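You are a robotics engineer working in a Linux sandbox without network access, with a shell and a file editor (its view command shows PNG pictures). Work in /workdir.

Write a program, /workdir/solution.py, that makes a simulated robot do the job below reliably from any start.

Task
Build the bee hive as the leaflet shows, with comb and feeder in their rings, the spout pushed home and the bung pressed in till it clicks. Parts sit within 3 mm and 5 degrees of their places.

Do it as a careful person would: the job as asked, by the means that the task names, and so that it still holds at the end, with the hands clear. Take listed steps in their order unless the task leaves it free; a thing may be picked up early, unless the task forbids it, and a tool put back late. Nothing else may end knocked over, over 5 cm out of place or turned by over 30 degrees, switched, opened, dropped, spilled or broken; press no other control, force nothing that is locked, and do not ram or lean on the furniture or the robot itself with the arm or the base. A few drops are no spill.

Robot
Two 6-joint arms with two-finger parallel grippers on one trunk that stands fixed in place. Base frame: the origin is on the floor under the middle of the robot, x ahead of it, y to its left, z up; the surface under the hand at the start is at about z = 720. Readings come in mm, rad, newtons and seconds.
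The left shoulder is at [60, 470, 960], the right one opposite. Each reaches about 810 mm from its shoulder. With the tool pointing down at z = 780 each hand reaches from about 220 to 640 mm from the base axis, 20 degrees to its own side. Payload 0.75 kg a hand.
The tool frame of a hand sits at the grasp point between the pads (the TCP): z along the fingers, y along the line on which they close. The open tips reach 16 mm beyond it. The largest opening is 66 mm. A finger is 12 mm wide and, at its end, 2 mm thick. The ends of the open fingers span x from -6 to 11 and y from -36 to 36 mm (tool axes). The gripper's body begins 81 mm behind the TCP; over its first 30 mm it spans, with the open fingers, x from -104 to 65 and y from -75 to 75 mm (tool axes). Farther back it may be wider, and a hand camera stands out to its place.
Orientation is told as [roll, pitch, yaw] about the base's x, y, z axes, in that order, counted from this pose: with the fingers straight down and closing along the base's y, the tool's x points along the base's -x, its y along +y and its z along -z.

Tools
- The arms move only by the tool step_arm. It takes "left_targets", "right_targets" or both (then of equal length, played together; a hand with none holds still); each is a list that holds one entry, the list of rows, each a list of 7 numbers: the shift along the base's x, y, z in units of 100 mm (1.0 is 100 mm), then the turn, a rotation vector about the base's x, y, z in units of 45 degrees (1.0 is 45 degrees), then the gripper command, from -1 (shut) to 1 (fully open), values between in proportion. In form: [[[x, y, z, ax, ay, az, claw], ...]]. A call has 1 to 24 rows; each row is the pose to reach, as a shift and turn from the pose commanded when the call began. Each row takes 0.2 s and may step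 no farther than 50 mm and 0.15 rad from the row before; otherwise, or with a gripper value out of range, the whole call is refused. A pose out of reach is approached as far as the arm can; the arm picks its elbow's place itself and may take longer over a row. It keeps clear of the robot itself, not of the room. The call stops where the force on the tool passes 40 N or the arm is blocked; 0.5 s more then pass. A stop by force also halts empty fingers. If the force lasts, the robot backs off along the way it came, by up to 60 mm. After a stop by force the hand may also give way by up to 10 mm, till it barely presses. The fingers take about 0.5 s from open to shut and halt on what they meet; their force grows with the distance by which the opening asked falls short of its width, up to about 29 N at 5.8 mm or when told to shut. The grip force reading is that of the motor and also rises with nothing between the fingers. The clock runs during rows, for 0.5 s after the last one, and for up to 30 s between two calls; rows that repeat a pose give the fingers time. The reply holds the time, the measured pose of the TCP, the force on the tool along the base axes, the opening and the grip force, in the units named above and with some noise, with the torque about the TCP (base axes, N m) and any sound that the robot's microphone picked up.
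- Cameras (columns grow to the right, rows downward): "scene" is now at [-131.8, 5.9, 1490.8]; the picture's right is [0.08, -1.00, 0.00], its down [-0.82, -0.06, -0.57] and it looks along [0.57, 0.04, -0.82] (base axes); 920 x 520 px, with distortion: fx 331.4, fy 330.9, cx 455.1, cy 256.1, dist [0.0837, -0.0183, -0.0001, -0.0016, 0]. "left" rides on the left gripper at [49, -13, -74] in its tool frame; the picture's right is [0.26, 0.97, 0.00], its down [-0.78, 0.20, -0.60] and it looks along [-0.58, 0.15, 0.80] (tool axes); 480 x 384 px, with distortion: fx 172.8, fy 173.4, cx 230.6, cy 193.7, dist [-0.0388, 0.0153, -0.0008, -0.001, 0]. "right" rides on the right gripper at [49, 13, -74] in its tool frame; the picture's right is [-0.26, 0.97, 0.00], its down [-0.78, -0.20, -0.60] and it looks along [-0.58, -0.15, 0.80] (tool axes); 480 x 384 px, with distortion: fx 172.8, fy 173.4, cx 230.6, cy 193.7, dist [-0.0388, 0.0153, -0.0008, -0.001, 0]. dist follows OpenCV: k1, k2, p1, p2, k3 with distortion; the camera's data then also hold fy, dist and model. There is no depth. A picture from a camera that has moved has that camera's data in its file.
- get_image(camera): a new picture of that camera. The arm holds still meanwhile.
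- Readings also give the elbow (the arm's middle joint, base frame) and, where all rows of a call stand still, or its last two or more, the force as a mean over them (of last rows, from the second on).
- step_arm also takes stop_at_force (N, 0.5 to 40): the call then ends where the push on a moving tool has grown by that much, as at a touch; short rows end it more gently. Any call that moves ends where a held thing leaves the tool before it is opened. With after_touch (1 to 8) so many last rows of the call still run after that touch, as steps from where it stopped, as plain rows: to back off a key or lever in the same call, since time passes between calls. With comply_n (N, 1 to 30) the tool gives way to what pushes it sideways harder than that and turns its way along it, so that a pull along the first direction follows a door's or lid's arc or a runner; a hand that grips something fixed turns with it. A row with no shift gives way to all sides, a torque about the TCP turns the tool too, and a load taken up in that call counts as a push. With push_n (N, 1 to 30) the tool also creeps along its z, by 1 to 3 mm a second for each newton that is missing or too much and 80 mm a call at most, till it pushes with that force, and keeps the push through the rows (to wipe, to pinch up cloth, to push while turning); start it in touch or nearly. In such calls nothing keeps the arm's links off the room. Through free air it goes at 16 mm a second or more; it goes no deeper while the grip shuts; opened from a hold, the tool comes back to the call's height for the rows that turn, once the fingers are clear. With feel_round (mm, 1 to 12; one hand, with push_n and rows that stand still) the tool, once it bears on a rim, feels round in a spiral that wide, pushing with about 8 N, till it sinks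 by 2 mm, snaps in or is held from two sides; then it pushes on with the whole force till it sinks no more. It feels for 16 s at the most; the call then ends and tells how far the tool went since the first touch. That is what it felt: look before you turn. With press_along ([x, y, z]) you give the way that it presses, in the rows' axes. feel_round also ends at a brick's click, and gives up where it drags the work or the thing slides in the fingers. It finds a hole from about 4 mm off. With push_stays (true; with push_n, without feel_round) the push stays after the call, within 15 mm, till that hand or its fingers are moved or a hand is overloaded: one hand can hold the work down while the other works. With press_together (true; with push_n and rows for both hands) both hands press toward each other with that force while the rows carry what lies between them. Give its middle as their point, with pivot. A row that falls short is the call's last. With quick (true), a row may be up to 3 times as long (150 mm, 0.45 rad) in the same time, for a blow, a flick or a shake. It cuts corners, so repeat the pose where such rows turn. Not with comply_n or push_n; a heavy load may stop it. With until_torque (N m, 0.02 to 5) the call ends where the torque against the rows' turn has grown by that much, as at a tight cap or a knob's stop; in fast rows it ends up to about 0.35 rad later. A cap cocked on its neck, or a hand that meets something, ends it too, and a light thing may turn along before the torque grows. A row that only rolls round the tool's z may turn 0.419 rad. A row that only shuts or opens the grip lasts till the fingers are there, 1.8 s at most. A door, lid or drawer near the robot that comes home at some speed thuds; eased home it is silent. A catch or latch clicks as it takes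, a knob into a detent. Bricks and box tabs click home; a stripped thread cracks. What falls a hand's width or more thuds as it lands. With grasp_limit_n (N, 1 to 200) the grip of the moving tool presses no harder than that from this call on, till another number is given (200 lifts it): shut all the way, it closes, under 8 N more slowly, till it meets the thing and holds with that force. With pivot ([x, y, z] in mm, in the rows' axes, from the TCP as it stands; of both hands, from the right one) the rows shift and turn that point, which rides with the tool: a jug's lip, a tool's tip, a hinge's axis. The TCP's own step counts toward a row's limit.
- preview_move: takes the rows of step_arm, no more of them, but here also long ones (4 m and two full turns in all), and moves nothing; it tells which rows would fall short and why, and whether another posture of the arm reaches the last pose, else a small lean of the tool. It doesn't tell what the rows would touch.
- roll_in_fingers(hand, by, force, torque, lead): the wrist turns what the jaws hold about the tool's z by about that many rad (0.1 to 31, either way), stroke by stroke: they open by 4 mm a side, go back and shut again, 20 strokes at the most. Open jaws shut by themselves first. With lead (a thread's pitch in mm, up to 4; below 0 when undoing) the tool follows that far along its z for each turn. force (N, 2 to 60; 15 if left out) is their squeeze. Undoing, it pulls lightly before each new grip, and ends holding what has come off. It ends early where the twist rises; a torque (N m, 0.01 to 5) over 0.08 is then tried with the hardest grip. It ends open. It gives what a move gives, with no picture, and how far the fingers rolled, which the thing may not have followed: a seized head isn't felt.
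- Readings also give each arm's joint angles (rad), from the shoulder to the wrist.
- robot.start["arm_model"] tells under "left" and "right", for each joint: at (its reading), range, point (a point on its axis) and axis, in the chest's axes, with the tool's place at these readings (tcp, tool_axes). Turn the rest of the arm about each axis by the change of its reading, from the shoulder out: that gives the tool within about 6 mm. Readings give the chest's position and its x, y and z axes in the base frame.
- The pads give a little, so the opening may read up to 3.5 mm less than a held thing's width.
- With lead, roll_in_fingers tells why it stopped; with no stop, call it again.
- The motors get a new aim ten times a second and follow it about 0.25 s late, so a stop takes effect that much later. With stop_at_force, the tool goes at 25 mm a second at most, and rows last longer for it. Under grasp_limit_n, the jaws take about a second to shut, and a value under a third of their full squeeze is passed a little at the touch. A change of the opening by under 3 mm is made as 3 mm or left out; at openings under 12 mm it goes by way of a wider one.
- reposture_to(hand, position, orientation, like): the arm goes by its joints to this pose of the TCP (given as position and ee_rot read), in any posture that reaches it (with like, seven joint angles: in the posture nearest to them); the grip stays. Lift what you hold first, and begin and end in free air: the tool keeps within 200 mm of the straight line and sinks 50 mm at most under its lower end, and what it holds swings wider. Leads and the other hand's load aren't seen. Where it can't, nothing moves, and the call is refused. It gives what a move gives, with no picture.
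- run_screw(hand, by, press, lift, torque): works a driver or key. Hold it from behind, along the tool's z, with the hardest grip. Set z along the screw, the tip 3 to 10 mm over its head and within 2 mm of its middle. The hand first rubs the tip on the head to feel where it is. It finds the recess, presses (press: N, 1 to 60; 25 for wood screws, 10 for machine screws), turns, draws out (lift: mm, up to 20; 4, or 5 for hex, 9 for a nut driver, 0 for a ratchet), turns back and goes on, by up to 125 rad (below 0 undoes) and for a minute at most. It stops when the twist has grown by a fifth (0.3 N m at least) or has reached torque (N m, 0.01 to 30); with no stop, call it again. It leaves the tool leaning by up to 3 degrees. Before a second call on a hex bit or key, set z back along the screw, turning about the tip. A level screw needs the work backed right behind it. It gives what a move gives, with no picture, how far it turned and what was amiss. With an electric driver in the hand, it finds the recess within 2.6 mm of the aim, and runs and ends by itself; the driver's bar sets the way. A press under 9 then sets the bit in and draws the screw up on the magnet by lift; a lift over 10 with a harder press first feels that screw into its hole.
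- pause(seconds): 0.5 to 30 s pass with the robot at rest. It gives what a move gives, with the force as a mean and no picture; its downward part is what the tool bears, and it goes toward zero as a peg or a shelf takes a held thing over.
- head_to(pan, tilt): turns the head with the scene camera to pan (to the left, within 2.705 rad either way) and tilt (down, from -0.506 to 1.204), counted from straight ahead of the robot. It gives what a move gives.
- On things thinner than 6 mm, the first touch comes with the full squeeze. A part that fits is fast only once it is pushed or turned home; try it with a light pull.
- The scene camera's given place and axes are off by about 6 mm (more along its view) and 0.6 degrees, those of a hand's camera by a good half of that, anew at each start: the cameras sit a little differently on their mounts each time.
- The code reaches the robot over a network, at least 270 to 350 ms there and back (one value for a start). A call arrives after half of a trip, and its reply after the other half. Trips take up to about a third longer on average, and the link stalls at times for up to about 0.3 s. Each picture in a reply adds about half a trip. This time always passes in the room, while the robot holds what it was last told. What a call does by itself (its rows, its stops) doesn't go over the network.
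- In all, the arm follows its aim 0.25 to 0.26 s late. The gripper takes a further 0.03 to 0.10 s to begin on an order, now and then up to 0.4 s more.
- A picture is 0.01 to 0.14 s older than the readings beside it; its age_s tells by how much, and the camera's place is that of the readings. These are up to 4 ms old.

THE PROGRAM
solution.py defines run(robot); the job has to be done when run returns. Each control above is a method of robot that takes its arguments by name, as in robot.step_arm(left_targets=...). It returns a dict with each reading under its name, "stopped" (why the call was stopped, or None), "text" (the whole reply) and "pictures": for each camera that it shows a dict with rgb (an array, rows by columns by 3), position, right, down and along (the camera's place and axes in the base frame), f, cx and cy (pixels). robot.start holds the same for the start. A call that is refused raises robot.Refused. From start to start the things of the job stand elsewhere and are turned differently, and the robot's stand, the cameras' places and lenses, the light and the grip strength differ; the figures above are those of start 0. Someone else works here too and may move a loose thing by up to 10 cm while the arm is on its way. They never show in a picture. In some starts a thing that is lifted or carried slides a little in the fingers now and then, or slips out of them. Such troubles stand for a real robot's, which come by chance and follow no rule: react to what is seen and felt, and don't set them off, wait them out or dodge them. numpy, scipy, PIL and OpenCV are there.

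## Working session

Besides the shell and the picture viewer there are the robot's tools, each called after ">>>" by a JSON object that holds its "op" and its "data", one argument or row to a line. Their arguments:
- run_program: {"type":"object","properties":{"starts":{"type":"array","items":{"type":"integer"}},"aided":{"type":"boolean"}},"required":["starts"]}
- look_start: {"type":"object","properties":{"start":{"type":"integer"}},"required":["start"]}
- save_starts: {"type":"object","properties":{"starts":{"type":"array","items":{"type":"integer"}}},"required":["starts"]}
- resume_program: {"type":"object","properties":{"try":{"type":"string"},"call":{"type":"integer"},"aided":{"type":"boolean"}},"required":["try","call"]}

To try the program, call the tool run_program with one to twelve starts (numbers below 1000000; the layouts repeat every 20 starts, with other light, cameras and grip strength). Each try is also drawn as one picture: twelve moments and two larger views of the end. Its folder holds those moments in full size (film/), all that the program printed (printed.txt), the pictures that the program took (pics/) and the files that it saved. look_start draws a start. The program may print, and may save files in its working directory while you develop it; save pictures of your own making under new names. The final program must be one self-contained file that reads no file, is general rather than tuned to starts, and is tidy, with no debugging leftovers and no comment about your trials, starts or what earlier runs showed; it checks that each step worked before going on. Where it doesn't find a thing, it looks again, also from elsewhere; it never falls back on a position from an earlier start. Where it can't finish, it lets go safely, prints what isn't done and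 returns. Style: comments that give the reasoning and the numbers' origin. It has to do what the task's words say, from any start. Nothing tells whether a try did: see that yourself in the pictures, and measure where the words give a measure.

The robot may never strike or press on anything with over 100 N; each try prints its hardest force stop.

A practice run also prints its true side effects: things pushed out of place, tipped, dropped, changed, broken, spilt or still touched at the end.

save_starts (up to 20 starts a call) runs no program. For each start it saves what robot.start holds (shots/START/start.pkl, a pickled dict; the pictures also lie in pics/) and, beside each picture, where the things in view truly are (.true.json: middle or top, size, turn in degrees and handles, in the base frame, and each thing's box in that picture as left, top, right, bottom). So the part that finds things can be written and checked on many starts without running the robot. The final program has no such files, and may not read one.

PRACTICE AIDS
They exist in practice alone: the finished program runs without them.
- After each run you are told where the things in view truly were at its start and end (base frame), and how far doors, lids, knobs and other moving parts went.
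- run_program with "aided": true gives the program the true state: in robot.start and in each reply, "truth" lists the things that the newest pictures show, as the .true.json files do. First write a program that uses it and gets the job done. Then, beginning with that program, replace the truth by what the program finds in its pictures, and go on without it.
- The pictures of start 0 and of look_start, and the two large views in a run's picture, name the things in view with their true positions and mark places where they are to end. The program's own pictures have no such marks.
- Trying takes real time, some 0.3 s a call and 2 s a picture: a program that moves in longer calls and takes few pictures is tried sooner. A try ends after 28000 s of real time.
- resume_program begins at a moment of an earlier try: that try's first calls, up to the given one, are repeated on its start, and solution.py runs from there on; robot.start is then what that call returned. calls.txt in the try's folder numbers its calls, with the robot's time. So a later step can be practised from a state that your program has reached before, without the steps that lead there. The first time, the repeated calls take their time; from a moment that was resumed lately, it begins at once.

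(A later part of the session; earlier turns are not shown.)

```bash
cd /workdir/dev; cat > r1.py <<'EOF'
from lib import *
R=Run('059_start436'); j=job_at('059_start436',10)
def dbg(j,side,goal,ignore=()):
    start, load, obstacles = j.world.joints(side), j.load(side), j.obstacles(side, ignore)
    span = j.world.opening[side] if j.held(side) else j.asked[side]
    A,B=forward(side,start),forward(side,goal); step=30 if j.held(side) else 42
    ends=[j.clearance(side,[q],obstacles,span,load) for q in (start,goal)]
    print('start',start,'goal',goal,'ends',ends,'A',A[:3,3],A[:3,2],'B',B[:3,3],B[:3,2])
    park=inverse(side,PARK[side])
    for vias,level in itertools.product(([],[park]),(0,30,60,80,100,125,150,180,210,245,280)):
        rises=[max(0,min(A[2,3],B[2,3])+level-T[2,3]) for T in (A,B)]
        up,down=(straight(side,T,raised(side,T,rise),step) if rise else [] for T,rise in zip((A,B),rises))
        if up is None or down is None: print(len(vias),level,'none',up is None,down is None); continue
        up,down=[start]+up,down[::-1]+[goal]
        jump=max(np.abs(np.diff(leg,axis=0)).max(initial=0) for leg in (up,down))
        stops=[up[-1],*vias,down[0]]
        across=[q for a,b in zip(stops,stops[1:]) for q in sweep(side,a,b,step)]
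        print(len(vias),level,'jump %.2f'%jump,'across %.1f'%j.clearance(side,across,obstacles,span,load),'need %.1f'%min(ROOM,max(ends)-2,level+min(ends)-2),[round(j.clearance(side,leg,obstacles,span,load),1) for leg in (up,down)],[round(min(ROOM,e-2),1) for e in ends])
if __name__=='__main__':
    e=[e for e in R.tracks if e['n']==339][-1]; j.world=R.world(e)
    print(j.world.area())
    G=j.world.local['lid']
    goal=inverse('right',j.seat('lid')@shift(0,0,BEFORE['lid'])@inv(G))
    print(j.world.pose('lid'))
    j.asked['right']=0
    dbg(j,'right',goal,('left',))
    e=[e for e in R.tracks if e['n']>=349][0]; j.world=R.world(e); print(e['n'])
EOF
python3 r1.py; grep -c . /workdir/runs/059_start436/calls.txt; tail -15 /workdir/runs/059_start436/calls.txt | cut -c1-200
```

```text
(array([ 285.03, -461.27]), array([705.03, 618.73]))
[[   0.98   -0.2    -0.    588.49]
 [   0.2     0.98   -0.09 -346.19]
 [   0.02    0.09    1.    750.76]
 [   0.      0.      0.      1.  ]]
start [ 0.33  0.64  1.95 -3.02  0.34  0.02] goal [ 1.15  0.58  1.19 -0.44  0.59 -2.56] ends [np.float64(3.3008028347245033), np.float64(20.24234750850795)] A [ 573.95 -301.84  784.2 ] [ 0.75  0.21 -0.63] B [368.04 106.52 991.6 ] [ 0.51  0.56 -0.65]
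0 0 jump 0.00 across -3.2 need 1.3 [np.float64(3.3), np.float64(20.2)] [np.float64(1.3), 15.0]
0 30 jump 0.04 across 0.5 need 15.0 [np.float64(3.3), np.float64(20.2)] [np.float64(1.3), 15.0]
0 60 jump 0.06 across 8.5 need 15.0 [np.float64(3.3), np.float64(20.2)] [np.float64(1.3), 15.0]
0 80 jump 0.11 across 11.6 need 15.0 [np.float64(3.3), np.float64(20.2)] [np.float64(1.3), 15.0]
0 100 jump 0.22 across 13.8 need 15.0 [np.float64(3.3), np.float64(20.2)] [np.float64(1.3), 15.0]
0 125 jump 0.98 across 13.7 need 15.0 [np.float64(3.3), np.float64(20.2)] [np.float64(1.3), 15.0]
0 150 jump 1.12 across 13.6 need 15.0 [np.float64(3.3), np.float64(20.2)] [np.float64(1.3), 15.0]
0 180 jump 1.19 across 16.6 need 15.0 [np.float64(3.3), np.float64(20.2)] [np.float64(1.3), 15.0]
0 210 jump 1.32 across 22.6 need 15.0 [np.float64(3.3), np.float64(20.2)] [np.float64(1.3), 15.0]
0 245 jump 1.49 across 48.8 need 15.0 [np.float64(3.3), np.float64(20.2)] [np.float64(1.3), 15.0]
0 280 jump 1.56 across 58.5 need 15.0 [np.float64(3.3), np.float64(20.2)] [np.float64(1.3), 15.0]
1 0 jump 0.00 across -8.1 need 1.3 [np.float64(3.3), np.float64(20.2)] [np.float64(1.3), 15.0]
1 30 jump 0.04 across -1.3 need 15.0 [np.float64(3.3), np.float64(20.2)] [np.float64(1.3), 15.0]
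1 60 jump 0.06 across -2.2 need 15.0 [np.float64(3.3), np.float64(20.2)] [np.float64(1.3), 15.0]
1 80 jump 0.11 across -5.6 need 15.0 [np.float64(3.3), np.float64(20.2)] [np.float64(1.3), 15.0]
1 100 jump 0.22 across -1.2 need 15.0 [np.float64(3.3), np.float64(20.2)] [np.float64(1.3), 15.0]
1 125 jump 0.98 across 10.3 need 15.0 [np.float64(3.3), np.float64(20.2)] [np.float64(1.3), 15.0]
1 150 jump 1.12 across 1.9 need 15.0 [np.float64(3.3), np.float64(20.2)] [np.float64(1.3), 15.0]
1 180 jump 1.19 across 20.2 need 15.0 [np.float64(3.3), np.float64(20.2)] [np.float64(1.3), 15.0]
1 210 jump 1.32 across 22.7 need 15.0 [np.float64(3.3), np.float64(20.2)] [np.float64(1.3), 15.0]
1 245 jump 1.49 across 41.0 need 15.0 [np.float64(3.3), np.float64(20.2)] [np.float64(1.3), 15.0]
1 280 jump 1.56 across 41.0 need 15.0 [np.float64(3.3), np.float64(20.2)] [np.float64(1.3), 15.0]
354
340 776.5 s step_arm
341 778.0 s pause
342 780.1 s step_arm
343 781.9 s step_arm
344 782.2 s get_image
345 784.3 s step_arm
346 786.6 s step_arm
347 788.0 s step_arm
348 789.9 s step_arm
349 791.5 s step_arm
350 793.2 s step_arm
351 794.9 s step_arm
352 796.6 s step_arm
353 798.2 s step_arm
354 800.0 s step_armTraceback (most recent call last):
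  File "/workdir/dev/r1.py", line 27, in <module>
    e=[e for e in R.tracks if e['n']>=349][0]; j.world=R.world(e); print(e['n'])
      ~~~~~~~~~~~~~~~~~~~~~~~~~~~~~~~~~~~~^^^
IndexError: list index out of range
```

```bash
cd /workdir/dev; grep -n "SETBACK\|=== step" /workdir/runs/059_start442/notes.txt | cut -c1-160; echo; grep -l "cannot go straight" /workdir/runs/0[45]*/notes.txt; echo; grep -c "no clear way" /workdir/runs/05*/notes.txt | grep -v ":0"
```

```text
25:[6] === step 0 survey t=10 cpu=19
38:[33] === step 1 clear_site t=107 cpu=30
40:[34] === step 2 lay_floor t=107 cpu=30
50:[49] === step 3 ('comb',) t=140 cpu=32
77:[76] === step 4 ('blue frame',) t=195 cpu=40
117:[107] === step 5 ('spout',) t=269 cpu=52
175:[171] === step 6 ('green frame',) t=408 cpu=62
229:[206] SETBACK the left arm cannot go straight there
232:[217] === step 6 ('green frame',) t=513 cpu=74
245:[229] SETBACK the left arm stopped in row 12 (left hand): the held thing left the tool; the commanded pose is now the measured one
251:[235] === step 6 ('green frame',) t=556 cpu=80
263:[250] SETBACK the green frame would have to go high over the other hand
286:[270] === step 7 ('first yellow frame',) t=646 cpu=91
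323:[301] === step 8 ('second yellow frame',) t=716 cpu=98
366:[330] === step 9 ('feeder',) t=779 cpu=105
432:[371] === step 10 ('lid',) t=854 cpu=114
464:[399] === step 11 ('bung',) t=916 cpu=120

/workdir/runs/055_start413/notes.txt
/workdir/runs/059_start442/notes.txt

/workdir/runs/055_start396/notes.txt:2
/workdir/runs/055_start413/notes.txt:1
/workdir/runs/055_start418/notes.txt:3
/workdir/runs/058_start425/notes.txt:1
/workdir/runs/059_start436/notes.txt:14
```

```bash
cd /workdir/dev; ./n.sh 059_start442 171 275 all; cat /workdir/runs/059_start442/printed.txt | tail
```

```text
[171] === step 6 ('green frame',) t=408 cpu=62
[171]   miss green frame [245.3  81.  -76.7] 46.57
[171] plan green frame left 0.05 G [54. -2. 35.] z [-0.   -0.17 -0.98] goal [569. 181. 728.]
[171] plan green frame left 0.12 G [54. -0. 35.] z [-0.   -0.34 -0.94] goal [423. -31. 806.]
[173]   track left green frame ok met 0.63 sc 0.50 sh 0.71 chi 3 r [ 0.7 -0.5  0.9] [-0.4  0.2 -0.3]
[174]   settle left True [-0.7  0.4  0.5]
[176]   settle left True [-0.4  0.7 -0.7]
[177] grip left (0, 200) 17.40 32.90
[179]   track left green frame ok met 0.59 sc 0.40 sh 0.44 chi 0 r [0.2 0.4 0.6] [-0.1 -0.1 -0. ]
[181]   track right blue frame ok met 0.61 sc 0.70 sh 0.97 chi 2 r [-0.2 -0.5 -0.6] [-0.4  0.2  0. ]
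[181]   track right floor ok met 0.51 sc 0.44 sh 0.39 chi 3 r [-0.6  1.1  1.2] [ 1.1  0.4 -0.2]
[183]   track left green frame FAIL met 0.16 sc 0.04 sh 0.51 chi -1
[183]   track left green frame FAIL met 0.19 sc 0.12 sh 0.47 chi -1
[183]   track left green frame FAIL met 0.14 sc 0.16 sh 0.33 chi -1
[184]   track right blue frame FAIL met 0.12 sc 0.01 sh 0.35 chi -1
[184]   track right floor FAIL met 0.21 sc 0.02 sh 0.25 chi -1
[184]   track right green frame FAIL met 0.32 sc 0.21 sh 0.87 chi -1
[184]   track right green frame ok met 0.49 sc 0.62 sh 0.88 chi 22 r [  0.4   0.9 -20.7] [ 0.8 -0.3  0.6]
[186]   track right blue frame FAIL met 0.14 sc 0.05 sh 0.46 chi -1
[186]   track right floor FAIL met 0.17 sc 0.02 sh 0.39 chi -1
[186]   track right green frame ok met 0.48 sc 0.58 sh 0.89 chi 3 r [-0.7 -0.5  0.6] [-0.4  0.4  0.2]
[187]   to_go green frame [ 2.2 -1.1  9.3]
[188]   to_go green frame [-2.3  0.6  5.1]
[189]   to_go green frame [-1.1 -2.3  3.7]
[192]   track right blue frame FAIL met 0.34 sc 0.06 sh 0.40 chi -1
[192]   track right floor ok met 0.43 sc 0.03 sh 0.35 chi 2 r [3.3 0.8 5.5] [-0.7  0.3 -0.9]
[192]   track right green frame FAIL met 0.36 sc 0.50 sh 0.87 chi 36 r [-1.9 -3.4  2.7] [-8.4  3.1 -0.8]
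[192]   track right green frame ok met 0.50 sc 0.57 sh 0.88 chi 7 r [-3.6 -5.1  4.3] [-8.8  4.3 -1.2]
[192]   miss green frame [-0.6 -3.2  2.2] 9.56
[192]   to_go green frame [-0.6 -3.2  2.2]
[194]   track left green frame FAIL met 0.62 sc 0.22 sh 0.55 chi 35 r [ 2.4  0.3 -2.4] [ 0.2 -2.3  0.2]
[194]   track left green frame ok met 0.62 sc 0.22 sh 0.56 chi 2 r [ 2.4  0.3 -2.3] [ 0.2 -2.4  0.2]
[195]   track right blue frame FAIL met 0.23 sc 0.07 sh 0.50 chi -1
[195]   track right floor FAIL met 0.15 sc 0.02 sh 0.34 chi -1
[195]   track right green frame ok met 0.51 sc 0.57 sh 0.89 chi 1 r [-0.1 -0.2  0.5] [-0.   0.  -0.3]
[197]   track right blue frame FAIL met 0.17 sc 0.04 sh 0.41 chi -1
[197]   track right floor FAIL met 0.14 sc 0.02 sh 0.33 chi -1
[197]   track right green frame ok met 0.50 sc 0.65 sh 0.89 chi 4 r [-0.1  0.6 -0.7] [ 0.2 -0.5  0.1]
[198]   to_go green frame [0.3 0.5 9.8]
[199]   to_go green frame [-4.4  1.8  4.8]
[200]   to_go green frame [-3.4  0.2  2.3]
[203]   track right blue frame FAIL met 0.20 sc 0.06 sh 0.56 chi -1
[203]   track right floor FAIL met 0.25 sc 0.01 sh 0.17 chi -1
[203]   track right green frame FAIL met 0.23 sc 0.34 sh 0.74 chi -1
[203]   track right green frame ok met 0.52 sc 0.58 sh 0.88 chi 16 r [-5.  -5.2  6.9] [-7.6  7.5 -1.1]
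[203]   miss green frame [ 0.8 -4.6  1.5] 10.21
[203]   to_go green frame [ 0.8 -4.6  1.5]
[205]   track left green frame FAIL met 0.36 sc 0.08 sh 0.46 chi -1
[205]   track left green frame FAIL met 0.36 sc 0.08 sh 0.46 chi -1
[205]   track left green frame FAIL met 0.36 sc 0.08 sh 0.46 chi -1
[206]   track right blue frame FAIL met 0.21 sc 0.04 sh 0.39 chi -1
[206]   track right floor FAIL met 0.14 sc 0.01 sh 0.34 chi -1
[206]   track right green frame FAIL met 0.19 sc 0.16 sh 0.91 chi -1
[206]   track right green frame ok met 0.52 sc 0.60 sh 0.90 chi 14 r [ 6.6  1.1 -7.6] [ 0.  -7.4  0.3]
[206] SETBACK the left arm cannot go straight there
[211]   track left green frame ok met 0.60 sc 0.57 sh 0.57 chi 0 r [ 0.3  0.3 -0.5] [ 0.  -0.4  0.3]
[214] grip left (30.9,) 30.40 0.00
[217] === step 6 ('green frame',) t=513 cpu=74
[219]   track left green frame ok met 0.67 sc 0.64 sh 0.92 chi 1 r [-0.8  1.8  0.8] [ 0.2 -0.1  0.2]
[219]   miss green frame [243.3 251.2 -78. ] 78.03
[219] plan green frame left 0.05 G [54. -2. 35.] z [-0.   -0.17 -0.98] goal [568. 179. 728.]
[219] plan green frame left 0.31 G [-54.   1.  35.] z [-0.   -0.5  -0.87] goal [348. -92. 806.]
[221]   track left green frame ok met 0.61 sc 0.67 sh 0.80 chi 1 r [ 0.1 -0.2  0.3] [-0.3 -0.1 -0.1]
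[222]   settle left True [ 0.3  1.4 -0.6]
[223]   settle left True [-0.3 -0.4 -0. ]
[224] grip left (0, 200) 17.60 32.60
[226]   track left green frame ok met 0.56 sc 0.17 sh 0.45 chi 0 r [ 0.3 -0.5  0.4] [-0.3 -0.3 -0.2]
[228]   track right blue frame ok met 0.63 sc 0.75 sh 0.94 chi 1 r [-3.2  0.3  0. ] [ 0.2  0.3 -0.4]
[228]   track right floor ok met 0.40 sc 0.23 sh 0.21 chi 8 r [-3.5  2.5 -3. ] [ 4.1  4.7 -2.7]
[229] STOPPED stopped in row 12 (left hand): the held thing left the tool; the commanded pose is now the measured one
[229] SETBACK the left arm stopped in row 12 (left hand): the held thing left the tool; the commanded pose is now the measured one
[230]   to_go green frame [154.4 135.9  48.6]
[231] grip left (31.1,) 31.00 0.10
[235] === step 6 ('green frame',) t=556 cpu=80
[237]   track left green frame ok met 0.69 sc 0.57 sh 0.95 chi 2 r [0.2 0.4 1.3] [-0.4 -1.2  0.2]
[237]   miss green frame [187.4 149.4 -81. ] 58.67
[237] plan green frame left 0.14 G [-2. 54. 35.] z [-0.17  0.   -0.98] goal [525.  72. 725.]
[237] plan green frame left 0.72 G [-54.   6.  33.] z [-0.   -0.34 -0.94] goal [350. -92. 806.]
[240]   track left green frame ok met 0.67 sc 0.72 sh 0.71 chi 3 r [1.3 0.7 0.2] [ 0.6 -0.6  0.1]
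[243]   settle left True [ 0.3  0.  -0.7]
[245]   settle left True [ 0.5  0.1 -0.5]
[246] grip left (0, 200) 17.40 32.80
[248]   track left green frame ok met 0.67 sc 0.42 sh 0.40 chi 0 r [ 0.1 -0.   0.2] [ 0.6 -0.4  0.1]
[250]   track right blue frame ok met 0.65 sc 0.74 sh 0.86 chi 1 r [0.7 0.8 0.2] [ 0.3 -0.   0.2]
[250]   track right floor ok met 0.43 sc 0.20 sh 0.30 chi 3 r [-0.1  0.9  0. ] [ 0.8 -0.9  0.7]
[250] SETBACK the green frame would have to go high over the other hand
[256]   track right blue frame ok met 0.49 sc 0.22 sh 0.40 chi 2 r [-0.  -1.1 -0.6] [ 0.5 -0.  -0.2]
[256]   track right floor ok met 0.44 sc 0.03 sh 0.20 chi 4 r [-6.3  2.9 -3.4] [ 4.6  7.6 -5. ]
[257]   track left green frame ok met 0.70 sc 0.13 sh 0.40 chi 0 r [-0.1  0.  -0.1] [-0.1  0.2  0. ]
[258]   track right blue frame ok met 0.48 sc 0.22 sh 0.40 chi 1 r [ 0.  -0.  -0.6] [ 0.3  0.1 -0.1]
[258]   track right floor ok met 0.44 sc 0.03 sh 0.20 chi 5 r [-6.5  3.1 -3.4] [ 4.7  8.  -5.3]
[258]   track right green frame ok met 0.58 sc 0.70 sh 0.91 chi 3 r [-0.3  0.8  1.1] [-0.   0.2 -0.7]
[260]   track right blue frame ok met 0.59 sc 0.16 sh 0.36 chi 4 r [ 0.3 -1.  -1.3] [-0.5 -0.1  0.2]
[260]   track right floor ok met 0.45 sc 0.03 sh 0.19 chi 6 r [-1.8  2.3 -7.6] [ 6.5  2.  -1.3]
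[260]   track right green frame ok met 0.56 sc 0.69 sh 0.92 chi 2 r [-0.1  0.7  0.1] [-0.2  0.  -0.3]
[261]   to_go green frame [ 0.1 -1.   6.7]
[262]   to_go green frame [ 0.2 -2.   0.6]
[263]   track right blue frame ok met 0.70 sc 0.41 sh 0.28 chi 2 r [ 0.3 -1.4 -1.6] [-0.4  0.2 -0.1]
[263]   track right floor ok met 0.54 sc 0.03 sh 0.19 chi 2 r [-0.6 -1.1 -1.1] [-1.1  0.4 -0.2]
[263]   track right green frame ok met 0.52 sc 0.67 sh 0.92 chi 1 r [-0.2  1.8 -0.5] [0.2 0.1 0. ]
[263]   miss green frame [0.2 0.1 0.5] 0.12
[264] grip left (30.9,) 30.40 0.10
[266]   track left green frame ok met 0.67 sc 0.60 sh 0.73 chi 0 r [-0.1 -0.   0.3] [ 0.4 -0.3  0.3]
[267]   track right blue frame ok met 0.70 sc 0.42 sh 0.28 chi 2 r [ 0.3 -2.3 -1.7] [-0.3  0.2 -0.1]
[267]   track right floor ok met 0.56 sc 0.03 sh 0.19 chi 3 r [ 0.9 -1.9 -2.1] [-1.1 -1.6  1. ]
[267]   track right green frame ok met 0.55 sc 0.66 sh 0.96 chi 3 r [-0.7  0.7  0.6] [-0.   0.3 -0.4]
[267]   miss green frame [0.4 0.1 0.3] 0.36
[270] === step 7 ('first yellow frame',) t=646 cpu=91
[272]   track right first yellow frame ok met 0.60 sc 0.68 sh 1.00 chi 5 r [-3.2  0.4  0.5] [ 0.3  0.5 -0.2]
[272]   miss first yellow frame [ 200.7 -157.9 -123.5] 89.67
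[272] plan first yellow frame right 0.01 G [-54.  -3.  30.] z [-0. -0. -1.] goal [ 564. -232.  728.]
[272] plan first yellow frame right 0.03 G [-54.  -3.  30.] z [-0. -0. -1.] goal [350. -93. 851.]
[274]   track right first yellow frame ok met 0.56 sc 0.58 sh 0.71 chi 4 r [0.2 0.6 1.5] [-0.3  0.   0.2]
Setback: the left arm cannot go straight there
Setback: the left arm stopped in row 12 (left hand): the held thing left the tool; the commanded pose is now the measured one
The hive is built.
real 1828 s, cpu 130 s, calls 438 | [437]   miss bung [-0.  -0.1 -0.3] 0.08
```

View /workdir/runs/059_start442/film.png

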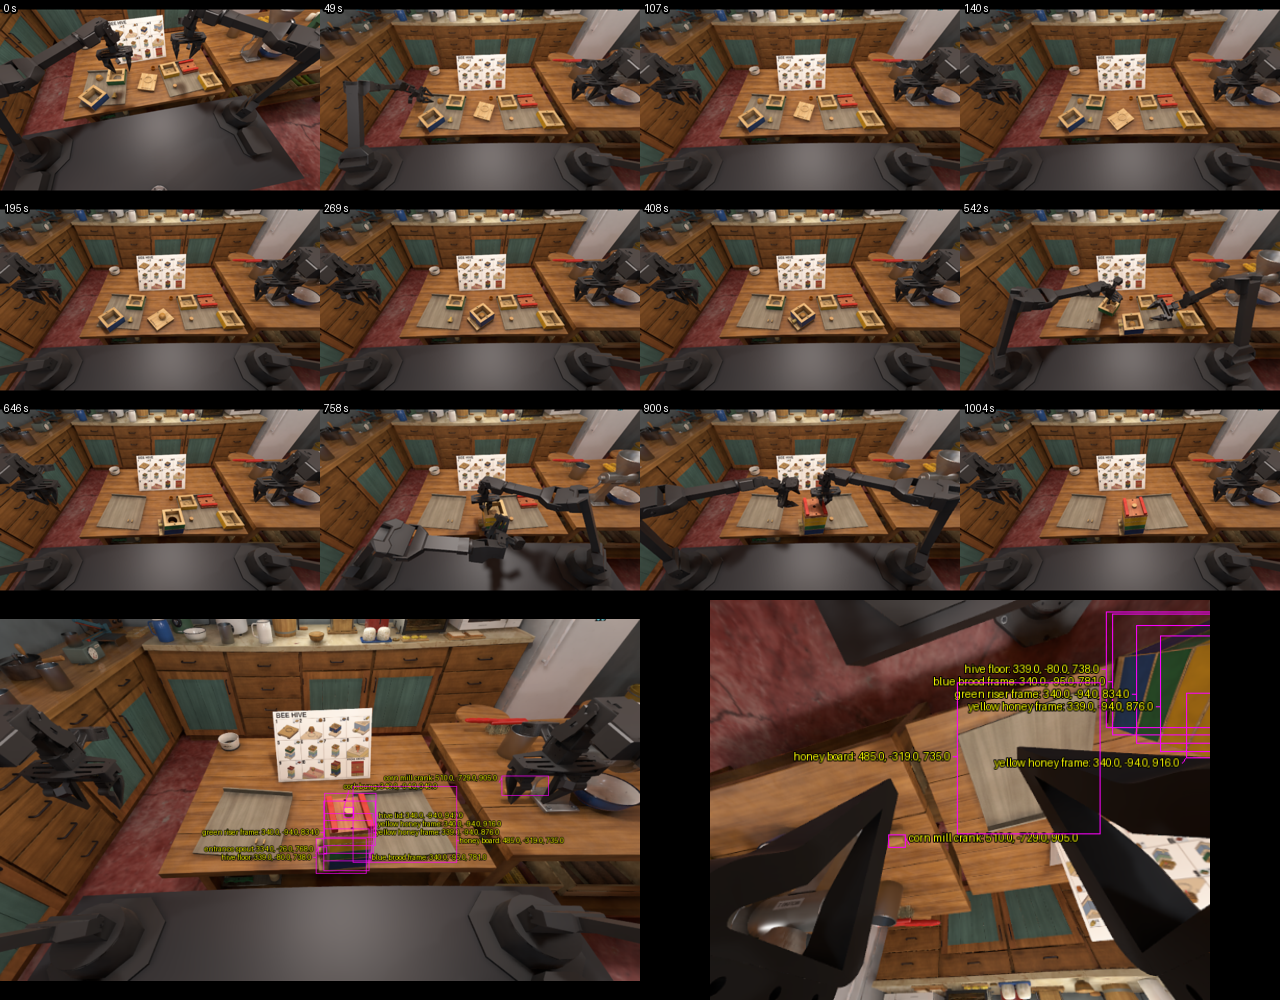

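```bash
cd /workdir/dev; cat > r2.py <<'EOF'
from lib import *
rows=[]
for d in sorted(glob.glob('/workdir/runs/0[45]*_start*')):
    if not os.path.exists(d+'/log.pkl'): continue
    try: log=pickle.load(open(d+'/log.pkl','rb'))
    except Exception as x: continue
    ev=[e for e in log if e['kind'] in('drive','track')]
    for i,e in enumerate(ev):
        if e['kind']=='drive' and e['held'] in SEATS and len(e['path'])>7 and e['free']:
            A,B=forward(e['side'],e['q0']),forward(e['side'],e['path'][-1])
            if norm((A-B)[:2,3])<80: continue
            tr=[]
            for f in ev[i+1:]:
                if f['kind']=='drive' and f['side']==e['side']: break
                if f['kind']=='track': tr.append(f)
            mine=[f for f in tr if f['name']==e['held']]
            if not mine: continue
            nxt=[f for f in ev[i+1:] if f['kind']=='track' and f['n']>tr[-1]['n']]
            w0=World(); w0.__dict__=pickle.loads(mine[0]['world'])
            if not nxt: continue
            w1=World(); w1.__dict__=pickle.loads(nxt[0]['world'])
            n=e['held']
            if w1.parent.get(n)!=e['side']: continue
            T=w0.pose(e['side']); sk=SHAPES[n].skin
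            a,b=apply(T@w0.local[n],sk),apply(T@w1.local[n],sk)
            hive=[f['ok'] for f in tr if f['name']!=n and f['cam']!=e['side']]
            rows.append((a[:,2].min()-b[:,2].min(),os.path.basename(d),e['n'],n,any(f['ok'] for f in mine),len(hive),any(hive)))
rows.sort(reverse=True)
print(len(rows))
for r in rows[:30]: print('%.1f'%r[0],*r[1:])
print('hive tracked but not found by the watcher after the carry:')
for r in rows:
    if r[5] and not r[6]: print('%.1f'%r[0],*r[1:])
print('none tracked',sum(r[5]==0 for r in rows))
EOF
time python3 r2.py; sed -n 140,375p ../src/e_world.py
```

```text
842
68.8 055_start413 257 green frame True 2 False
22.8 055_start380 354 lid True 3 True
19.3 059_start442 181 green frame True 2 False
17.6 040_start330 250 first yellow frame True 3 True
15.5 059_start441 455 lid True 3 True
13.3 047_start373 344 lid True 3 True
11.1 059_start437 223 first yellow frame True 3 True
10.1 040_start333 115 blue frame True 1 True
9.9 047_start371 276 second yellow frame True 3 True
7.9 041_start337 223 green frame True 2 True
7.8 048_start388 200 green frame True 2 True
7.8 047_start377 227 green frame True 2 True
7.7 051_start410 277 second yellow frame True 3 True
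7.6 055_start396 331 lid True 3 True
7.4 047_start376 317 lid True 2 True
7.4 040_start340 259 first yellow frame True 2 True
7.1 051_start403 195 green frame True 2 True
7.0 055_start412 268 second yellow frame True 3 True
6.9 049_start392 296 second yellow frame True 3 True
6.7 059_start442 313 second yellow frame True 3 True
6.7 040_start331 132 blue frame True 1 True
6.4 059_start433 294 second yellow frame True 3 True
6.3 048_start381 187 green frame True 2 True
6.1 044_start337 219 green frame True 2 True
6.1 059_start433 204 green frame True 2 True
6.0 055_start384 254 first yellow frame True 3 True
6.0 040_start334 221 green frame True 2 True
5.9 059_start437 75 comb True 1 True
5.8 047_start370 134 blue frame True 1 True
5.7 040_start337 111 blue frame True 1 True
hive tracked but not found by the watcher after the carry:
68.8 055_start413 257 green frame True 2 False
19.3 059_start442 181 green frame True 2 False
none tracked 0
        self.P = A @ self.P @ A.T + K @ R @ K.T
        return True

    def rest(self, name):
        """The way of resting that a part's pose is nearest to."""
        upright = self.pose(name)[2, 2]
        return min(SHAPES[name].rests, key=lambda rest: abs(rest[2, 2] - upright))

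    def footprint(self, name):
        return self.pose(name) @ inv(self.rest(name))

    def area(self):
        """Corners of the table's top as far as the leaflet. The boards lie about its middle."""
        if not all(board in self.local for board in BOARDS):
            return np.array([270.0, -680]), np.array([720.0, 680])
        middle = np.mean([self.pose(board)[:2, 3] for board in BOARDS], 0)
        return middle - (205, 540), middle + (215, 540)

    def ground(self, name, T):
        """The height of the table or board under a part at T; None if that is not sure."""
        if name in BOARDS:
            return TABLE_Z
        points = apply(T, np.vstack([SHAPES[name].centre, SHAPES[name].skin]))
        for board in BOARDS:
            if board not in self.local:
                return None
            inside = (150, 155) - np.abs(apply(inv(self.pose(board)), points)[:, :2])
            # A hollow frame has no hold under its middle, so at a corner it tips sooner.
            if inside[0].min() > 10 and (inside[0].sum() > 80 or name != 'blue frame'):
                return TABLE_Z + BOARD_H
            if inside.min(1).max() > -5:
                return None
        return TABLE_Z

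    def framed(self, point):
        """Whether a point lies between the walls of a frame."""
        return any(norm(self.pose(name)[:2, 3] - point[:2]) < INNER for name in self.parts() if 'frame' in name)

    def aloft(self, name):
        """Whether a part is on something higher than a board, or has fallen into a frame."""
        foot = self.footprint(name)[:3, 3]
        return foot[2] > TABLE_Z + 2 * BOARD_H + 2 or (SHAPES[name].round and self.framed(foot))

    def stand(self, name):
        """Takes in that a loose part stands level on the table or on a board, if it can be so."""
        if SHAPES[name].round and lying(self.pose(name)):
            self.reframe(name, turn(Z, heading(self.pose(name)[2, :3])))
        if self.aloft(name):
            return
        height, sigma = self.ground(name, self.pose(name)), np.array([0.2, 0.15 * DEG, 0.15 * DEG])
        if height is None:
            height, sigma = TABLE_Z + BOARD_H / 2, np.array([3, 4 * DEG, 4 * DEG])
        elif self.rest(name) is not SHAPES[name].rests[0]:      # a tapered part lies at a slant
            sigma = np.array([1, 6 * DEG, 6 * DEG])

        def measure():
            F, J = self.footprint(name), self.locate(name)[1]
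            rise = np.r_[Z, np.cross(F[:3, 3], Z)] @ J
            return np.r_[height - F[2, 3], np.cross(F[:3, 2], Z)[:2]], np.vstack([rise, J[3:5]])

        self.update(measure, np.diag(sigma ** 2), gate=30)

    def groups(self, leave_out=()):
        """Groups for Solids of all parts and arms but the named ones."""
        groups = [(self.pose(name), SHAPES[name].solids)
                  for name in self.parts() if name not in leave_out]
        for side in SIDES:
            if side not in leave_out:
                groups += arm_solids(side, self.joints(side), self.opening[side])
        return groups

    def sight(self, picture, name):
        view = inv(self.pose(f'{picture.camera} camera'))
        # A board lies under the other parts, and a misplaced one would hide their feet.
        groups = self.groups((name, *BOARDS))
        blockers = Solids([(view @ T, rows) for T, rows in groups])
        return Sight(picture, SHAPES.get(name, FINGERTIPS), blockers)

    def score(self, picture, name, reach=1):
        """How well a picture bears out a part's pose. A half-hidden round part fits any corner."""
        sight, T = self.sight(picture, name), self.relative(f'{picture.camera} camera', name)[0]
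        return sight.match(T, reach)[0] * (sight.edges(T)[1] if sight.shape.round else 1)

    def track(self, picture, name, untwin=False):
        """Fits a part near its expected pose and takes that in; tells whether it could.

        Given a hand's name it fits the open fingertips, which places that hand's camera.
        """
        camera, sight = f'{picture.camera} camera', self.sight(picture, name)
        shape = sight.shape
        T, doubt = self.relative(camera, name)[0], self.doubt(camera, name)
        centre = apply(T, shape.centre)
        about = adjoint(shift(*-shape.centre))
        sigma = np.sqrt((about @ doubt @ about.T).diagonal())
        reach = 3 * sigma[:3].max() * picture.K[0, 0] / norm(centre)
        starts = [T] + (sight.hunt(T, doubt + spread(0.1, 0.1), int(min(reach, 45))) if reach > 3 else [])

        def merit(fit):
            x = twist(inv(T) @ fit[0])
            surprise = x @ np.linalg.solve(doubt + spread(0.5, 0.5), x)
            return fit[3] * min(1, 3 * sight.edges(fit[0])[1]) - 0.002 * surprise

        T, information, pull, met = max((sight.fit(U, 4 * doubt + spread(0.5, 0.5)) for U in starts), key=merit)
        rows, share = sight.edges(T)
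        if len(rows) < 15 or (share < 0.2 and reach > 12):
            return False
        # Few edges and a wide hunt both make a chance fit likelier.
        needed = GOOD_FIT + max(0, 4 / len(rows) - 0.06) + 0.04 * (reach > 12 and not shape.round)
        if met + 0.25 * sight.match(T, 0)[0] < needed:
            return False
        if untwin:
            T, information, pull = self.untwin(sight, name, T, information, pull)
        R = np.linalg.inv(information + np.linalg.inv(spread(200, 200)))
        pull = R @ pull

        def measure():
            expected, J = self.relative(camera, name)
            return twist(inv(expected) @ T) + pull, J

        # However many edges there are, blur and shading shift them all by a part of
        # a pixel. That much doubt stays across the view, and in proportion along it.
        bias = (0.15 if picture.camera in SIDES else 0.4) * norm(centre) / picture.K[0, 0]
        # The shape's own errors add to it, and in a partial view no errors cancel.
        bias = np.hypot(bias, shape.blur) / min(1, 2 * share)
        depth = np.r_[T[:3, :3].T @ centre, 0 * Z] * bias / shape.radius
        R += np.outer(depth, depth) + spread(bias, (1 + shape.round) * bias / shape.radius / DEG,
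                                             shift(*rows[:, :3].mean(0)))
        if name in SIDES:       # the fingertips' own outline is known no better than this
            R += spread(0.4, 0.3)
        return self.update(measure, R, gate=35)

    def follow(self, picture, names, slider, amounts):
        """Tracks parts that ride on the slider. While none fits, it allows for ever more of a slide."""
        P = self.P.copy()
        for amount in amounts:
            self.slip(slider, amount)
            if any([self.track(picture, name) for name in names]):
                return True
        self.P = P
        return False

    def untwin(self, sight, name, T, information, pull):
        """Turns a part round if its pegs or its entrance show better that way."""
        shape = SHAPES[name]
        twins = [shift(*shape.centre) @ turn(Z, angle) @ shift(*-shape.centre) for angle in shape.twins]
        support, twin = max(((sight.support(T @ twin), twin) for twin in twins),
                            key=first, default=(-np.inf, None))
        if support < sight.support(T) + 2:
            return T, information, pull
        self.reframe(name, twin)
        return sight.fit(T @ twin, spread(3, 3), (2, 1.5))[:3]

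    def scan(self, picture, name, rest, height, circles, under=()):
        """Looks for a part resting so at this height, within the circles (middle, radius).

        Gives pairs of a score and a pose, the best first. Only the parts under it may overlap it.
        """
        shape, sight = SHAPES[name], self.sight(picture, name)
        camera = self.pose(f'{picture.camera} camera')
        view, middle = inv(camera), apply(rest, shape.centre)
        taken = [(inv(self.pose(other)), SHAPES[other]) for other in self.parts()
                 if other not in (name, *under) and (other in BOARDS) == (name in BOARDS)]
        low, high = self.area()
        yaws = shape.yaws if abs(rest[2, 2]) > 0.99 else range(0, 360, 20 if shape.round else 10)

        def placed(spot, yaw):
            return shift(*spot[:2], height) @ turn(Z, yaw) @ shift(*-middle[:2], 0) @ rest

        def within(spot, margin=0):
            return all(norm(spot[:2] - point[:2]) < radius + margin for point, radius in circles)

        def attempt(spot, yaw, reach):
            score, T = sight.match(view @ placed(spot, yaw), reach)
            ray = camera[:3, :3] @ apply(T, shape.centre)
            spot = camera[:3, 3] + ray * (height + middle[2] - camera[2, 3]) / ray[2]
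            gaps = [norm(np.maximum(np.abs(apply(into, spot) - other.centre) - other.half, 0))
                    for into, other in taken]
            free = min(gaps, default=np.inf) > 0.5 * shape.radius
            return score * (free and within(spot) and (low < spot[:2]).all() and (spot[:2] < high).all()), spot, yaw

        # Within a tile of a ninth of the camera's height the perspective hardly
        # changes, so there the part's picture can simply be shifted about.
        tile = max(20, (camera[2, 3] - height) / 9)
        found = []
        for spot in grid(*map(np.arange, low, high + tile / 2, (tile, tile)), [height + middle[2]]):
            seen = apply(view, spot)
            if not within(spot, tile) or not picture.within(picture.pixels(seen)) or seen[2] < 0.5 * norm(seen):
                continue
            reach = int(min(0.65 * tile * picture.K[0, 0] / seen[2], 30))
            if sight.evidence(view @ placed(spot, yaws[0]), reach)[1].max() > 0.25:
                found.append(max((attempt(spot, yaw, reach) for yaw in yaws), key=first))
        found.sort(key=first, reverse=True)
        steps = (-5, -2.5, 0, 2.5, 5) if len(yaws) > 1 else (0,)
        results = []
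        for _, spot, yaw in found[:8]:
            _, spot, yaw = max((attempt(spot, yaw + step, 4) for step in steps), key=first)
            score, spot, yaw = max((attempt(spot, yaw + twin, 1) for twin in (0, *shape.twins)), key=first)
            results.append((score, placed(spot, yaw)))
        return sorted(results, key=first, reverse=True)

    def assembly(self):
        """The floor and all that is built on it."""
        return [part for part in self.parts() if part == 'floor' or self.parent[part] not in (None, *SIDES)]

    def clashes(self, name, T):
        """Whether a part at T would lie inside another, by more than their places may err."""
        shape, others = SHAPES[name], Solids(self.groups((name, *BOARDS)))
        return others.distance(apply(T, np.vstack([shape.skin, shape.body.centre]))).min() < -6

    def search(self, picture, name, circles=(), toppled=False, dropped=False):
        """Like scan(), on the table. A toppled part may rest in any way, a dropped one also on other parts."""
        shape, table = SHAPES[name], TABLE_Z + (name not in BOARDS) * BOARD_H / 2
        if not (toppled or dropped):
            return self.scan(picture, name, shape.rests[0], table, circles)
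        places, hive = [(table, circles)], self.assembly()
        for other in set(self.parts()) - {name} if dropped else ():
            # The frames look alike from above. One that still shows well has no other lying on it.
            if shape.round or other in hive or self.score(picture, other, 6) < 1.5 * FOUND:
                point = self.pose(other)[:3, 3]
                places += [(point[2] + level, [*circles, (point, 80)], hive if other in hive else [other])
                           for level in SHAPES[other].levels]
        found = []
        for rest, place in itertools.product(shape.rests, places):
            found += [(score, T) for score, T in self.scan(picture, name, rest, *place)
                      if score > FOUND and not self.clashes(name, T)][:2]
        return sorted(found, key=first, reverse=True)

    def search_on_edge(self, picture, name, circles):
        """Like scan(), for a flat part that leans on another or stands on its side. A fit mends some 10 degrees."""
        found, hive = [], self.assembly()
        for tilt, angle in itertools.product((18, 34, 50, 70, 90), (0, 90)[:1 + (name == 'lid')]):
            rest = turn(X, tilt) @ shift(0, HALF, 0) @ turn(Z, angle)
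            found += [(score, T) for score, T in self.scan(picture, name, rest, TABLE_Z + BOARD_H / 2, circles, hive)
                      if norm((apply(T, SHAPES[name].centre) - self.pose('floor')[:3, 3])[:2]) > HALF][:2]
        return sorted(found, key=first, reverse=True)

real	0m8.318s
user	0m5.653s
sys	0m2.094s
```

```bash
cd /workdir/dev; cat ed.py; cat > t.py <<'EOF'
from ed import *
sub('f_rig.py','''def sweep(side, qa, qb, step):''','''def ascent(side, q, rise, step):
    """Postures from q on that lift the tool; None if one is out of reach.

    A nearly stretched wrist that would spin round on the way stays as it is instead.
    """
    T = forward(side, q)
    path = straight(side, T, raised(side, T, rise), step) if rise else []
    if path and np.abs(np.diff([q] + path, axis=0)).max() > 0.6:
        path = [np.r_[lifted[:3], q[3:]] for lifted in path]
    return None if path is None else [q] + path


def sweep(side, qa, qb, step):''')
sub('f_rig.py','''        park = inverse(side, PARK[side])
        for vias, level in itertools.product(([], [park]), (0, 30, 60, 80, 100, 125, 150, 180, 210, 245, 280)):
            rises = [max(0, min(A[2, 3], B[2, 3]) + level - T[2, 3]) for T in (A, B)]
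            up, down = (straight(side, T, raised(side, T, rise), step) if rise else []
                        for T, rise in zip((A, B), rises))
            if up is None or down is None:
                continue
            up, down = [start] + up, down[::-1] + [goal]
            if max(np.abs(np.diff(leg, axis=0)).max(initial=0) for leg in (up, down)) > 0.6:
                continue
            stops = [up[-1], *vias, down[0]]
            across = [q for a, b in zip(stops, stops[1:]) for q in sweep(side, a, b, step)]
            if (self.clearance(side, across, obstacles, span, load) >= min(ROOM, max(ends) - 2, level + min(ends) - 2)
                    and all(self.clearance(side, leg, obstacles, span, load) >= min(ROOM, end - 2)
                            for leg, end in zip((up, down), ends))):
                return up[1:] + across + down[1:]
''','''        loads = [load]
        if load is not None and not SHAPES[self.held(side)].round:
            loads.insert(0, np.vstack([load, load - DROOP * A[2, :3]]))
        for vias, wide, level in itertools.product(([], [inverse(side, PARK[side])]), loads, LEVELS):
            up, down = (ascent(side, q, max(0, min(A[2, 3], B[2, 3]) + level - T[2, 3]), step)
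                        for q, T in ((start, A), (goal, B)))
            if up is None or down is None:
                continue
            stops = [up[-1], *vias, down[-1]]
            across = [q for a, b in zip(stops, stops[1:]) for q in sweep(side, a, b, step)]
            if (self.clearance(side, across, obstacles, span, wide) >= min(ROOM, max(ends) - 2, level + min(ends) - 2)
                    and all(self.clearance(side, leg, obstacles, span, load) >= min(ROOM, end - 2)
                            for leg, end in zip((up, down), ends))):
                return up[1:] + across + down[-2::-1]
''')
sub('f_rig.py','''CLEAR = 13.5 ''','''DROOP = 20.0    # mm more under a flat part, where reach allows: held at one side, it may tilt by some 10 degrees
LEVELS = (0, 30, 60, 80, 100, 125, 150, 180, 210, 245, 280)     # mm over the lower end at which a way may cross
CLEAR = 13.5 ''')
sub('g_job.py','''    def see(self, side, name):
        """Fits the hive and a part on it or on its way there; tells whether the part showed."""
        picture = self.picture(side)
        self.see_hive(picture)
''','''    def see(self, side, name, hive_in_view=False):
        """Fits the hive and a part on it or on its way there; tells whether the part showed."""
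        picture = self.picture(side)
        if not self.see_hive(picture) and hive_in_view:
            self.find_hive(side)
''')
sub('g_job.py','''self.see(side, name) | self.see(watcher, name):
            raise Setback(f'the {name} is not to be seen in the hand')''','''self.see(side, name) | self.see(watcher, name, hive_in_view=True):
            raise Setback(f'the {name} is not to be seen in the hand')''')
EOF
python3 t.py; cat > r3.py <<'EOF'
from lib import *
R=Run('059_start436'); j=job_at('059_start436',10)
e=[e for e in R.tracks if e['n']==339][-1]; j.world=R.world(e)
G=j.world.local['lid']
goal=inverse('right',j.seat('lid')@shift(0,0,BEFORE['lid'])@inv(G))
j.asked['right']=0
for ig in ((),('left',)):
    p=j.route('right',goal,ig); print(len(p))
for q in p:
    T=forward('right',q)@G; print(q,T[:3,3].round(),'tilt %.0f'%(np.arccos(T[2,2])/DEG))
EOF
python3 r3.py; cat mock.sh
```

```text
def sub(f,a,b,n=1):
    p='/workdir/'+(f if '/' in f else 'src/'+f); s=open(p).read(); assert s.count(a)>=1 and (n==0 or s.count(a)==n),(f,s.count(a),a[:60]); open(p,'w').write(s.replace(a,b))
def span(f,a,b,new):
    p='/workdir/'+(f if '/' in f else 'src/'+f); s=open(p).read(); i=s.index(a); j=s.index(b,i) if b else len(s); open(p,'w').write(s[:i]+new+s[j:])
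33
39
[ 0.33  0.56  1.96 -3.02  0.34  0.02] [ 598. -343.  788.] tilt 7
[ 0.33  0.49  1.96 -3.02  0.34  0.02] [ 607. -340.  827.] tilt 11
[ 0.33  0.43  1.95 -3.02  0.34  0.02] [ 616. -337.  867.] tilt 14
[ 0.33  0.36  1.94 -3.02  0.34  0.02] [ 625. -334.  909.] tilt 19
[ 0.33  0.3   1.92 -3.02  0.34  0.02] [ 632. -331.  952.] tilt 23
[ 0.33  0.25  1.89 -3.02  0.34  0.02] [ 639. -329.  996.] tilt 28
[ 0.33  0.21  1.85 -3.02  0.34  0.02] [ 644. -327. 1041.] tilt 32
[ 0.33  0.17  1.8  -3.02  0.34  0.02] [ 648. -326. 1086.] tilt 37
[ 0.33  0.14  1.75 -3.02  0.34  0.02] [ 651. -325. 1132.] tilt 42
[ 0.36  0.15  1.73 -2.92  0.35 -0.07] [ 652. -313. 1137.] tilt 43
[ 0.39  0.17  1.7  -2.83  0.36 -0.17] [ 653. -302. 1140.] tilt 43
[ 0.42  0.18  1.68 -2.73  0.37 -0.26] [ 653. -291. 1143.] tilt 44
[ 0.45  0.2   1.66 -2.64  0.39 -0.36] [ 653. -280. 1145.] tilt 44
[ 0.48  0.21  1.63 -2.54  0.4  -0.45] [ 652. -269. 1147.] tilt 44
[ 0.51  0.23  1.61 -2.45  0.41 -0.55] [ 651. -258. 1147.] tilt 44
[ 0.54  0.24  1.59 -2.36  0.43 -0.64] [ 649. -247. 1146.] tilt 44
[ 0.57  0.26  1.56 -2.26  0.44 -0.74] [ 646. -236. 1144.] tilt 43
[ 0.6   0.27  1.54 -2.17  0.45 -0.83] [ 643. -224. 1142.] tilt 42
[ 0.62  0.29  1.52 -2.07  0.46 -0.93] [ 640. -213. 1138.] tilt 41
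[ 0.65  0.3   1.49 -1.98  0.48 -1.02] [ 635. -201. 1134.] tilt 39
[ 0.68  0.32  1.47 -1.89  0.49 -1.12] [ 630. -188. 1128.] tilt 38
[ 0.71  0.33  1.45 -1.79  0.5  -1.21] [ 624. -175. 1122.] tilt 36
[ 0.74  0.35  1.42 -1.7   0.51 -1.31] [ 617. -161. 1116.] tilt 34
[ 0.77  0.36  1.4  -1.6   0.53 -1.4 ] [ 609. -147. 1108.] tilt 32
[ 0.8   0.38  1.38 -1.51  0.54 -1.49] [ 601. -133. 1100.] tilt 30
[ 0.83  0.39  1.35 -1.42  0.55 -1.59] [ 591. -117. 1092.] tilt 27
[ 0.86  0.41  1.33 -1.32  0.57 -1.68] [ 581. -102. 1084.] tilt 25
[ 0.89  0.42  1.31 -1.23  0.58 -1.78] [ 569.  -85. 1075.] tilt 22
[ 0.92  0.44  1.28 -1.13  0.59 -1.87] [ 556.  -68. 1066.] tilt 20
[ 0.95  0.45  1.26 -1.04  0.6  -1.97] [ 542.  -51. 1057.] tilt 17
[ 0.98  0.47  1.24 -0.94  0.62 -2.06] [ 527.  -33. 1048.] tilt 14
[ 1.01  0.48  1.21 -0.85  0.63 -2.16] [ 510.  -15. 1039.] tilt 12
[ 1.04  0.5   1.19 -0.76  0.64 -2.25] [ 492.    3. 1030.] tilt 9
[ 1.06  0.51  1.16 -0.66  0.66 -2.35] [ 473.   21. 1022.] tilt 6
[ 1.09  0.53  1.14 -0.57  0.67 -2.44] [ 452.   40. 1014.] tilt 4
[ 1.12  0.54  1.12 -0.47  0.68 -2.54] [ 430.   58. 1006.] tilt 2
[ 1.15  0.56  1.09 -0.38  0.69 -2.63] [ 407.   77. 1000.] tilt 0
[ 1.15  0.56  1.14 -0.41  0.64 -2.6 ] [407.  77. 981.] tilt 0
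[ 1.15  0.58  1.19 -0.44  0.59 -2.56] [407.  77. 962.] tilt 0
export OMP_NUM_THREADS=1 OPENBLAS_NUM_THREADS=1; python3 mock.py 0 1 2 3 4 5 6 7 8 9 > o1 2>&1 & sleep 1; python3 mock.py 10 11 12 13 14 15 16 17 18 19 > o2 2>&1; wait; cat o1 o2
```

```bash
cd /workdir/dev; cat > r4.py <<'EOF'
from lib import *
import built
rows=[]
for d in sorted(glob.glob('/workdir/runs/059_start*')):
    log=pickle.load(open(d+'/log.pkl','rb')); j=job_at(os.path.basename(d),3)
    ev=[e for e in log if e['kind'] in('drive','track')]
    last=None
    for i,e in enumerate(ev):
        if e['kind']=='track': last=e; continue
        if e['held'] in SEATS and not SHAPES[e['held']].round and len(e['path'])>7 and e['free']:
            s=e['side']; A,B=forward(s,e['q0']),forward(s,e['path'][-1])
            if norm((A-B)[:2,3])<80: continue
            nx=next(f for f in ev[i:] if f['kind']=='track')
            w=World(); w.__dict__=pickle.loads(nx['world']); w.q[s]=e['q0']; j.world=w
            if w.parent[e['held']]!=s: continue
            goal=e['path'][-1]+w.error(s); out=[]
            for dr in (0.,20.):
                built.DROOP=dr
                try:
                    t=time.time(); p=j.route(s,goal); out.append((len(p),max((forward(s,q)@w.local[e['held']])[2,3] for q in p),time.time()-t))
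                except NoWay as x: out.append((0,0,0))
            print(os.path.basename(d),e['n'],e['held'],len(e['path']),'rows %d->%d top %.0f->%.0f (+%.0f) t %.1f'%(out[0][0],out[1][0],out[0][1],out[1][1],out[1][1]-out[0][1],out[1][2]))
EOF
python3 r4.py
```

```text
059_start431 116 blue frame 21 rows 21->21 top 820->820 (+0) t 0.1
059_start431 212 green frame 16 rows 16->18 top 837->861 (+23) t 0.1
059_start431 239 first yellow frame 25 rows 25->28 top 881->910 (+28) t 0.3
059_start431 266 second yellow frame 15 rows 15->17 top 922->937 (+15) t 0.2
059_start431 321 lid 25 rows 25->29 top 962->1003 (+42) t 0.2
059_start432 115 blue frame 30 rows 30->32 top 840->860 (+20) t 0.2
059_start432 215 green frame 14 rows 14->16 top 837->857 (+20) t 0.1
059_start432 241 first yellow frame 15 rows 15->15 top 888->888 (+0) t 0.3
059_start432 266 second yellow frame 28 rows 28->31 top 922->942 (+20) t 0.3
059_start432 336 lid 29 rows 29->33 top 963->1005 (+42) t 0.2
059_start433 106 blue frame 20 rows 20->21 top 813->833 (+20) t 0.1
059_start433 204 green frame 17 rows 17->19 top 854->879 (+25) t 0.1
059_start433 232 first yellow frame 22 rows 22->26 top 882->909 (+27) t 0.3
059_start433 294 second yellow frame 30 rows 30->30 top 938->938 (+0) t 0.6
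059_start433 364 lid 28 rows 28->28 top 963->963 (+0) t 0.4
059_start434 118 blue frame 42 rows 42->42 top 1031->1031 (+0) t 1.2
059_start434 213 green frame 13 rows 13->14 top 836->861 (+25) t 0.1
059_start434 238 first yellow frame 21 rows 19->21 top 882->905 (+24) t 0.2
059_start434 266 second yellow frame 41 rows 41->43 top 934->964 (+30) t 0.4
059_start434 331 lid 80 rows 80->88 top 1082->1257 (+175) t 1.3
059_start435 106 blue frame 48 rows 48->49 top 818->839 (+21) t 0.2
059_start435 201 green frame 20 rows 20->21 top 839->859 (+20) t 0.2
059_start435 229 first yellow frame 15 rows 15->17 top 882->918 (+37) t 0.2
059_start435 256 second yellow frame 28 rows 28->30 top 921->940 (+19) t 0.3
059_start435 324 lid 29 rows 29->29 top 962->962 (+0) t 0.4
059_start436 118 blue frame 29 rows 29->30 top 818->838 (+20) t 0.2
059_start436 214 green frame 12 rows 12->13 top 839->859 (+20) t 0.1
059_start436 243 first yellow frame 20 rows 20->21 top 886->911 (+25) t 0.2
059_start436 272 second yellow frame 24 rows 24->26 top 936->966 (+31) t 0.2
059_start437 103 blue frame 32 rows 32->34 top 837->857 (+20) t 0.2
059_start437 199 green frame 11 rows 11->13 top 838->856 (+19) t 0.1
059_start437 223 first yellow frame 19 rows 19->22 top 881->913 (+32) t 0.2
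059_start437 249 second yellow frame 29 rows 29->32 top 922->943 (+21) t 0.4
059_start437 313 lid 24 rows 24->28 top 962->1001 (+40) t 0.2
059_start438 106 blue frame 50 rows 50->51 top 881->906 (+25) t 0.3
059_start438 199 green frame 34 rows 34->36 top 863->888 (+25) t 0.3
059_start438 226 first yellow frame 21 rows 21->25 top 883->913 (+30) t 0.3
059_start438 252 second yellow frame 26 rows 31->31 top 974->974 (+0) t 0.4
059_start438 310 lid 28 rows 28->32 top 962->1001 (+39) t 0.2
059_start439 124 blue frame 27 rows 27->27 top 822->822 (+0) t 0.1
059_start439 217 green frame 13 rows 13->15 top 838->860 (+22) t 0.1
059_start439 244 first yellow frame 19 rows 19->19 top 880->880 (+0) t 0.4
059_start439 271 second yellow frame 30 rows 30->32 top 923->941 (+18) t 0.3
059_start439 340 lid 25 rows 25->25 top 967->967 (+0) t 0.3
059_start440 133 blue frame 26 rows 26->26 top 814->814 (+0) t 0.1
059_start440 223 green frame 14 rows 14->15 top 839->859 (+20) t 0.1
059_start440 252 first yellow frame 33 rows 33->35 top 908->938 (+30) t 0.4
059_start440 280 second yellow frame 25 rows 25->27 top 933->963 (+30) t 0.2
059_start440 351 lid 27 rows 27->27 top 1001->1001 (+0) t 0.2
059_start441 166 blue frame 27 rows 27->28 top 818->839 (+21) t 0.2
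059_start441 263 green frame 15 rows 15->17 top 838->858 (+20) t 0.1
059_start441 290 first yellow frame 20 rows 20->21 top 884->909 (+25) t 0.2
059_start441 316 second yellow frame 27 rows 27->29 top 922->938 (+16) t 0.3
059_start441 455 lid 26 rows 26->29 top 963->1000 (+37) t 0.2
059_start442 88 blue frame 39 rows 39->39 top 820->841 (+21) t 0.2
059_start442 181 green frame 13 rows 13->15 top 837->860 (+23) t 0.1
059_start442 209 green frame 13 rows 13->12 top 863->864 (+2) t 0.1
059_start442 251 green frame 63 rows 69->71 top 983->1018 (+35) t 0.5
059_start442 283 first yellow frame 23 rows 23->25 top 887->912 (+25) t 0.2
059_start442 313 second yellow frame 21 rows 21->25 top 922->949 (+27) t 0.3
059_start442 382 lid 26 rows 26->28 top 968->1003 (+35) t 0.2
```

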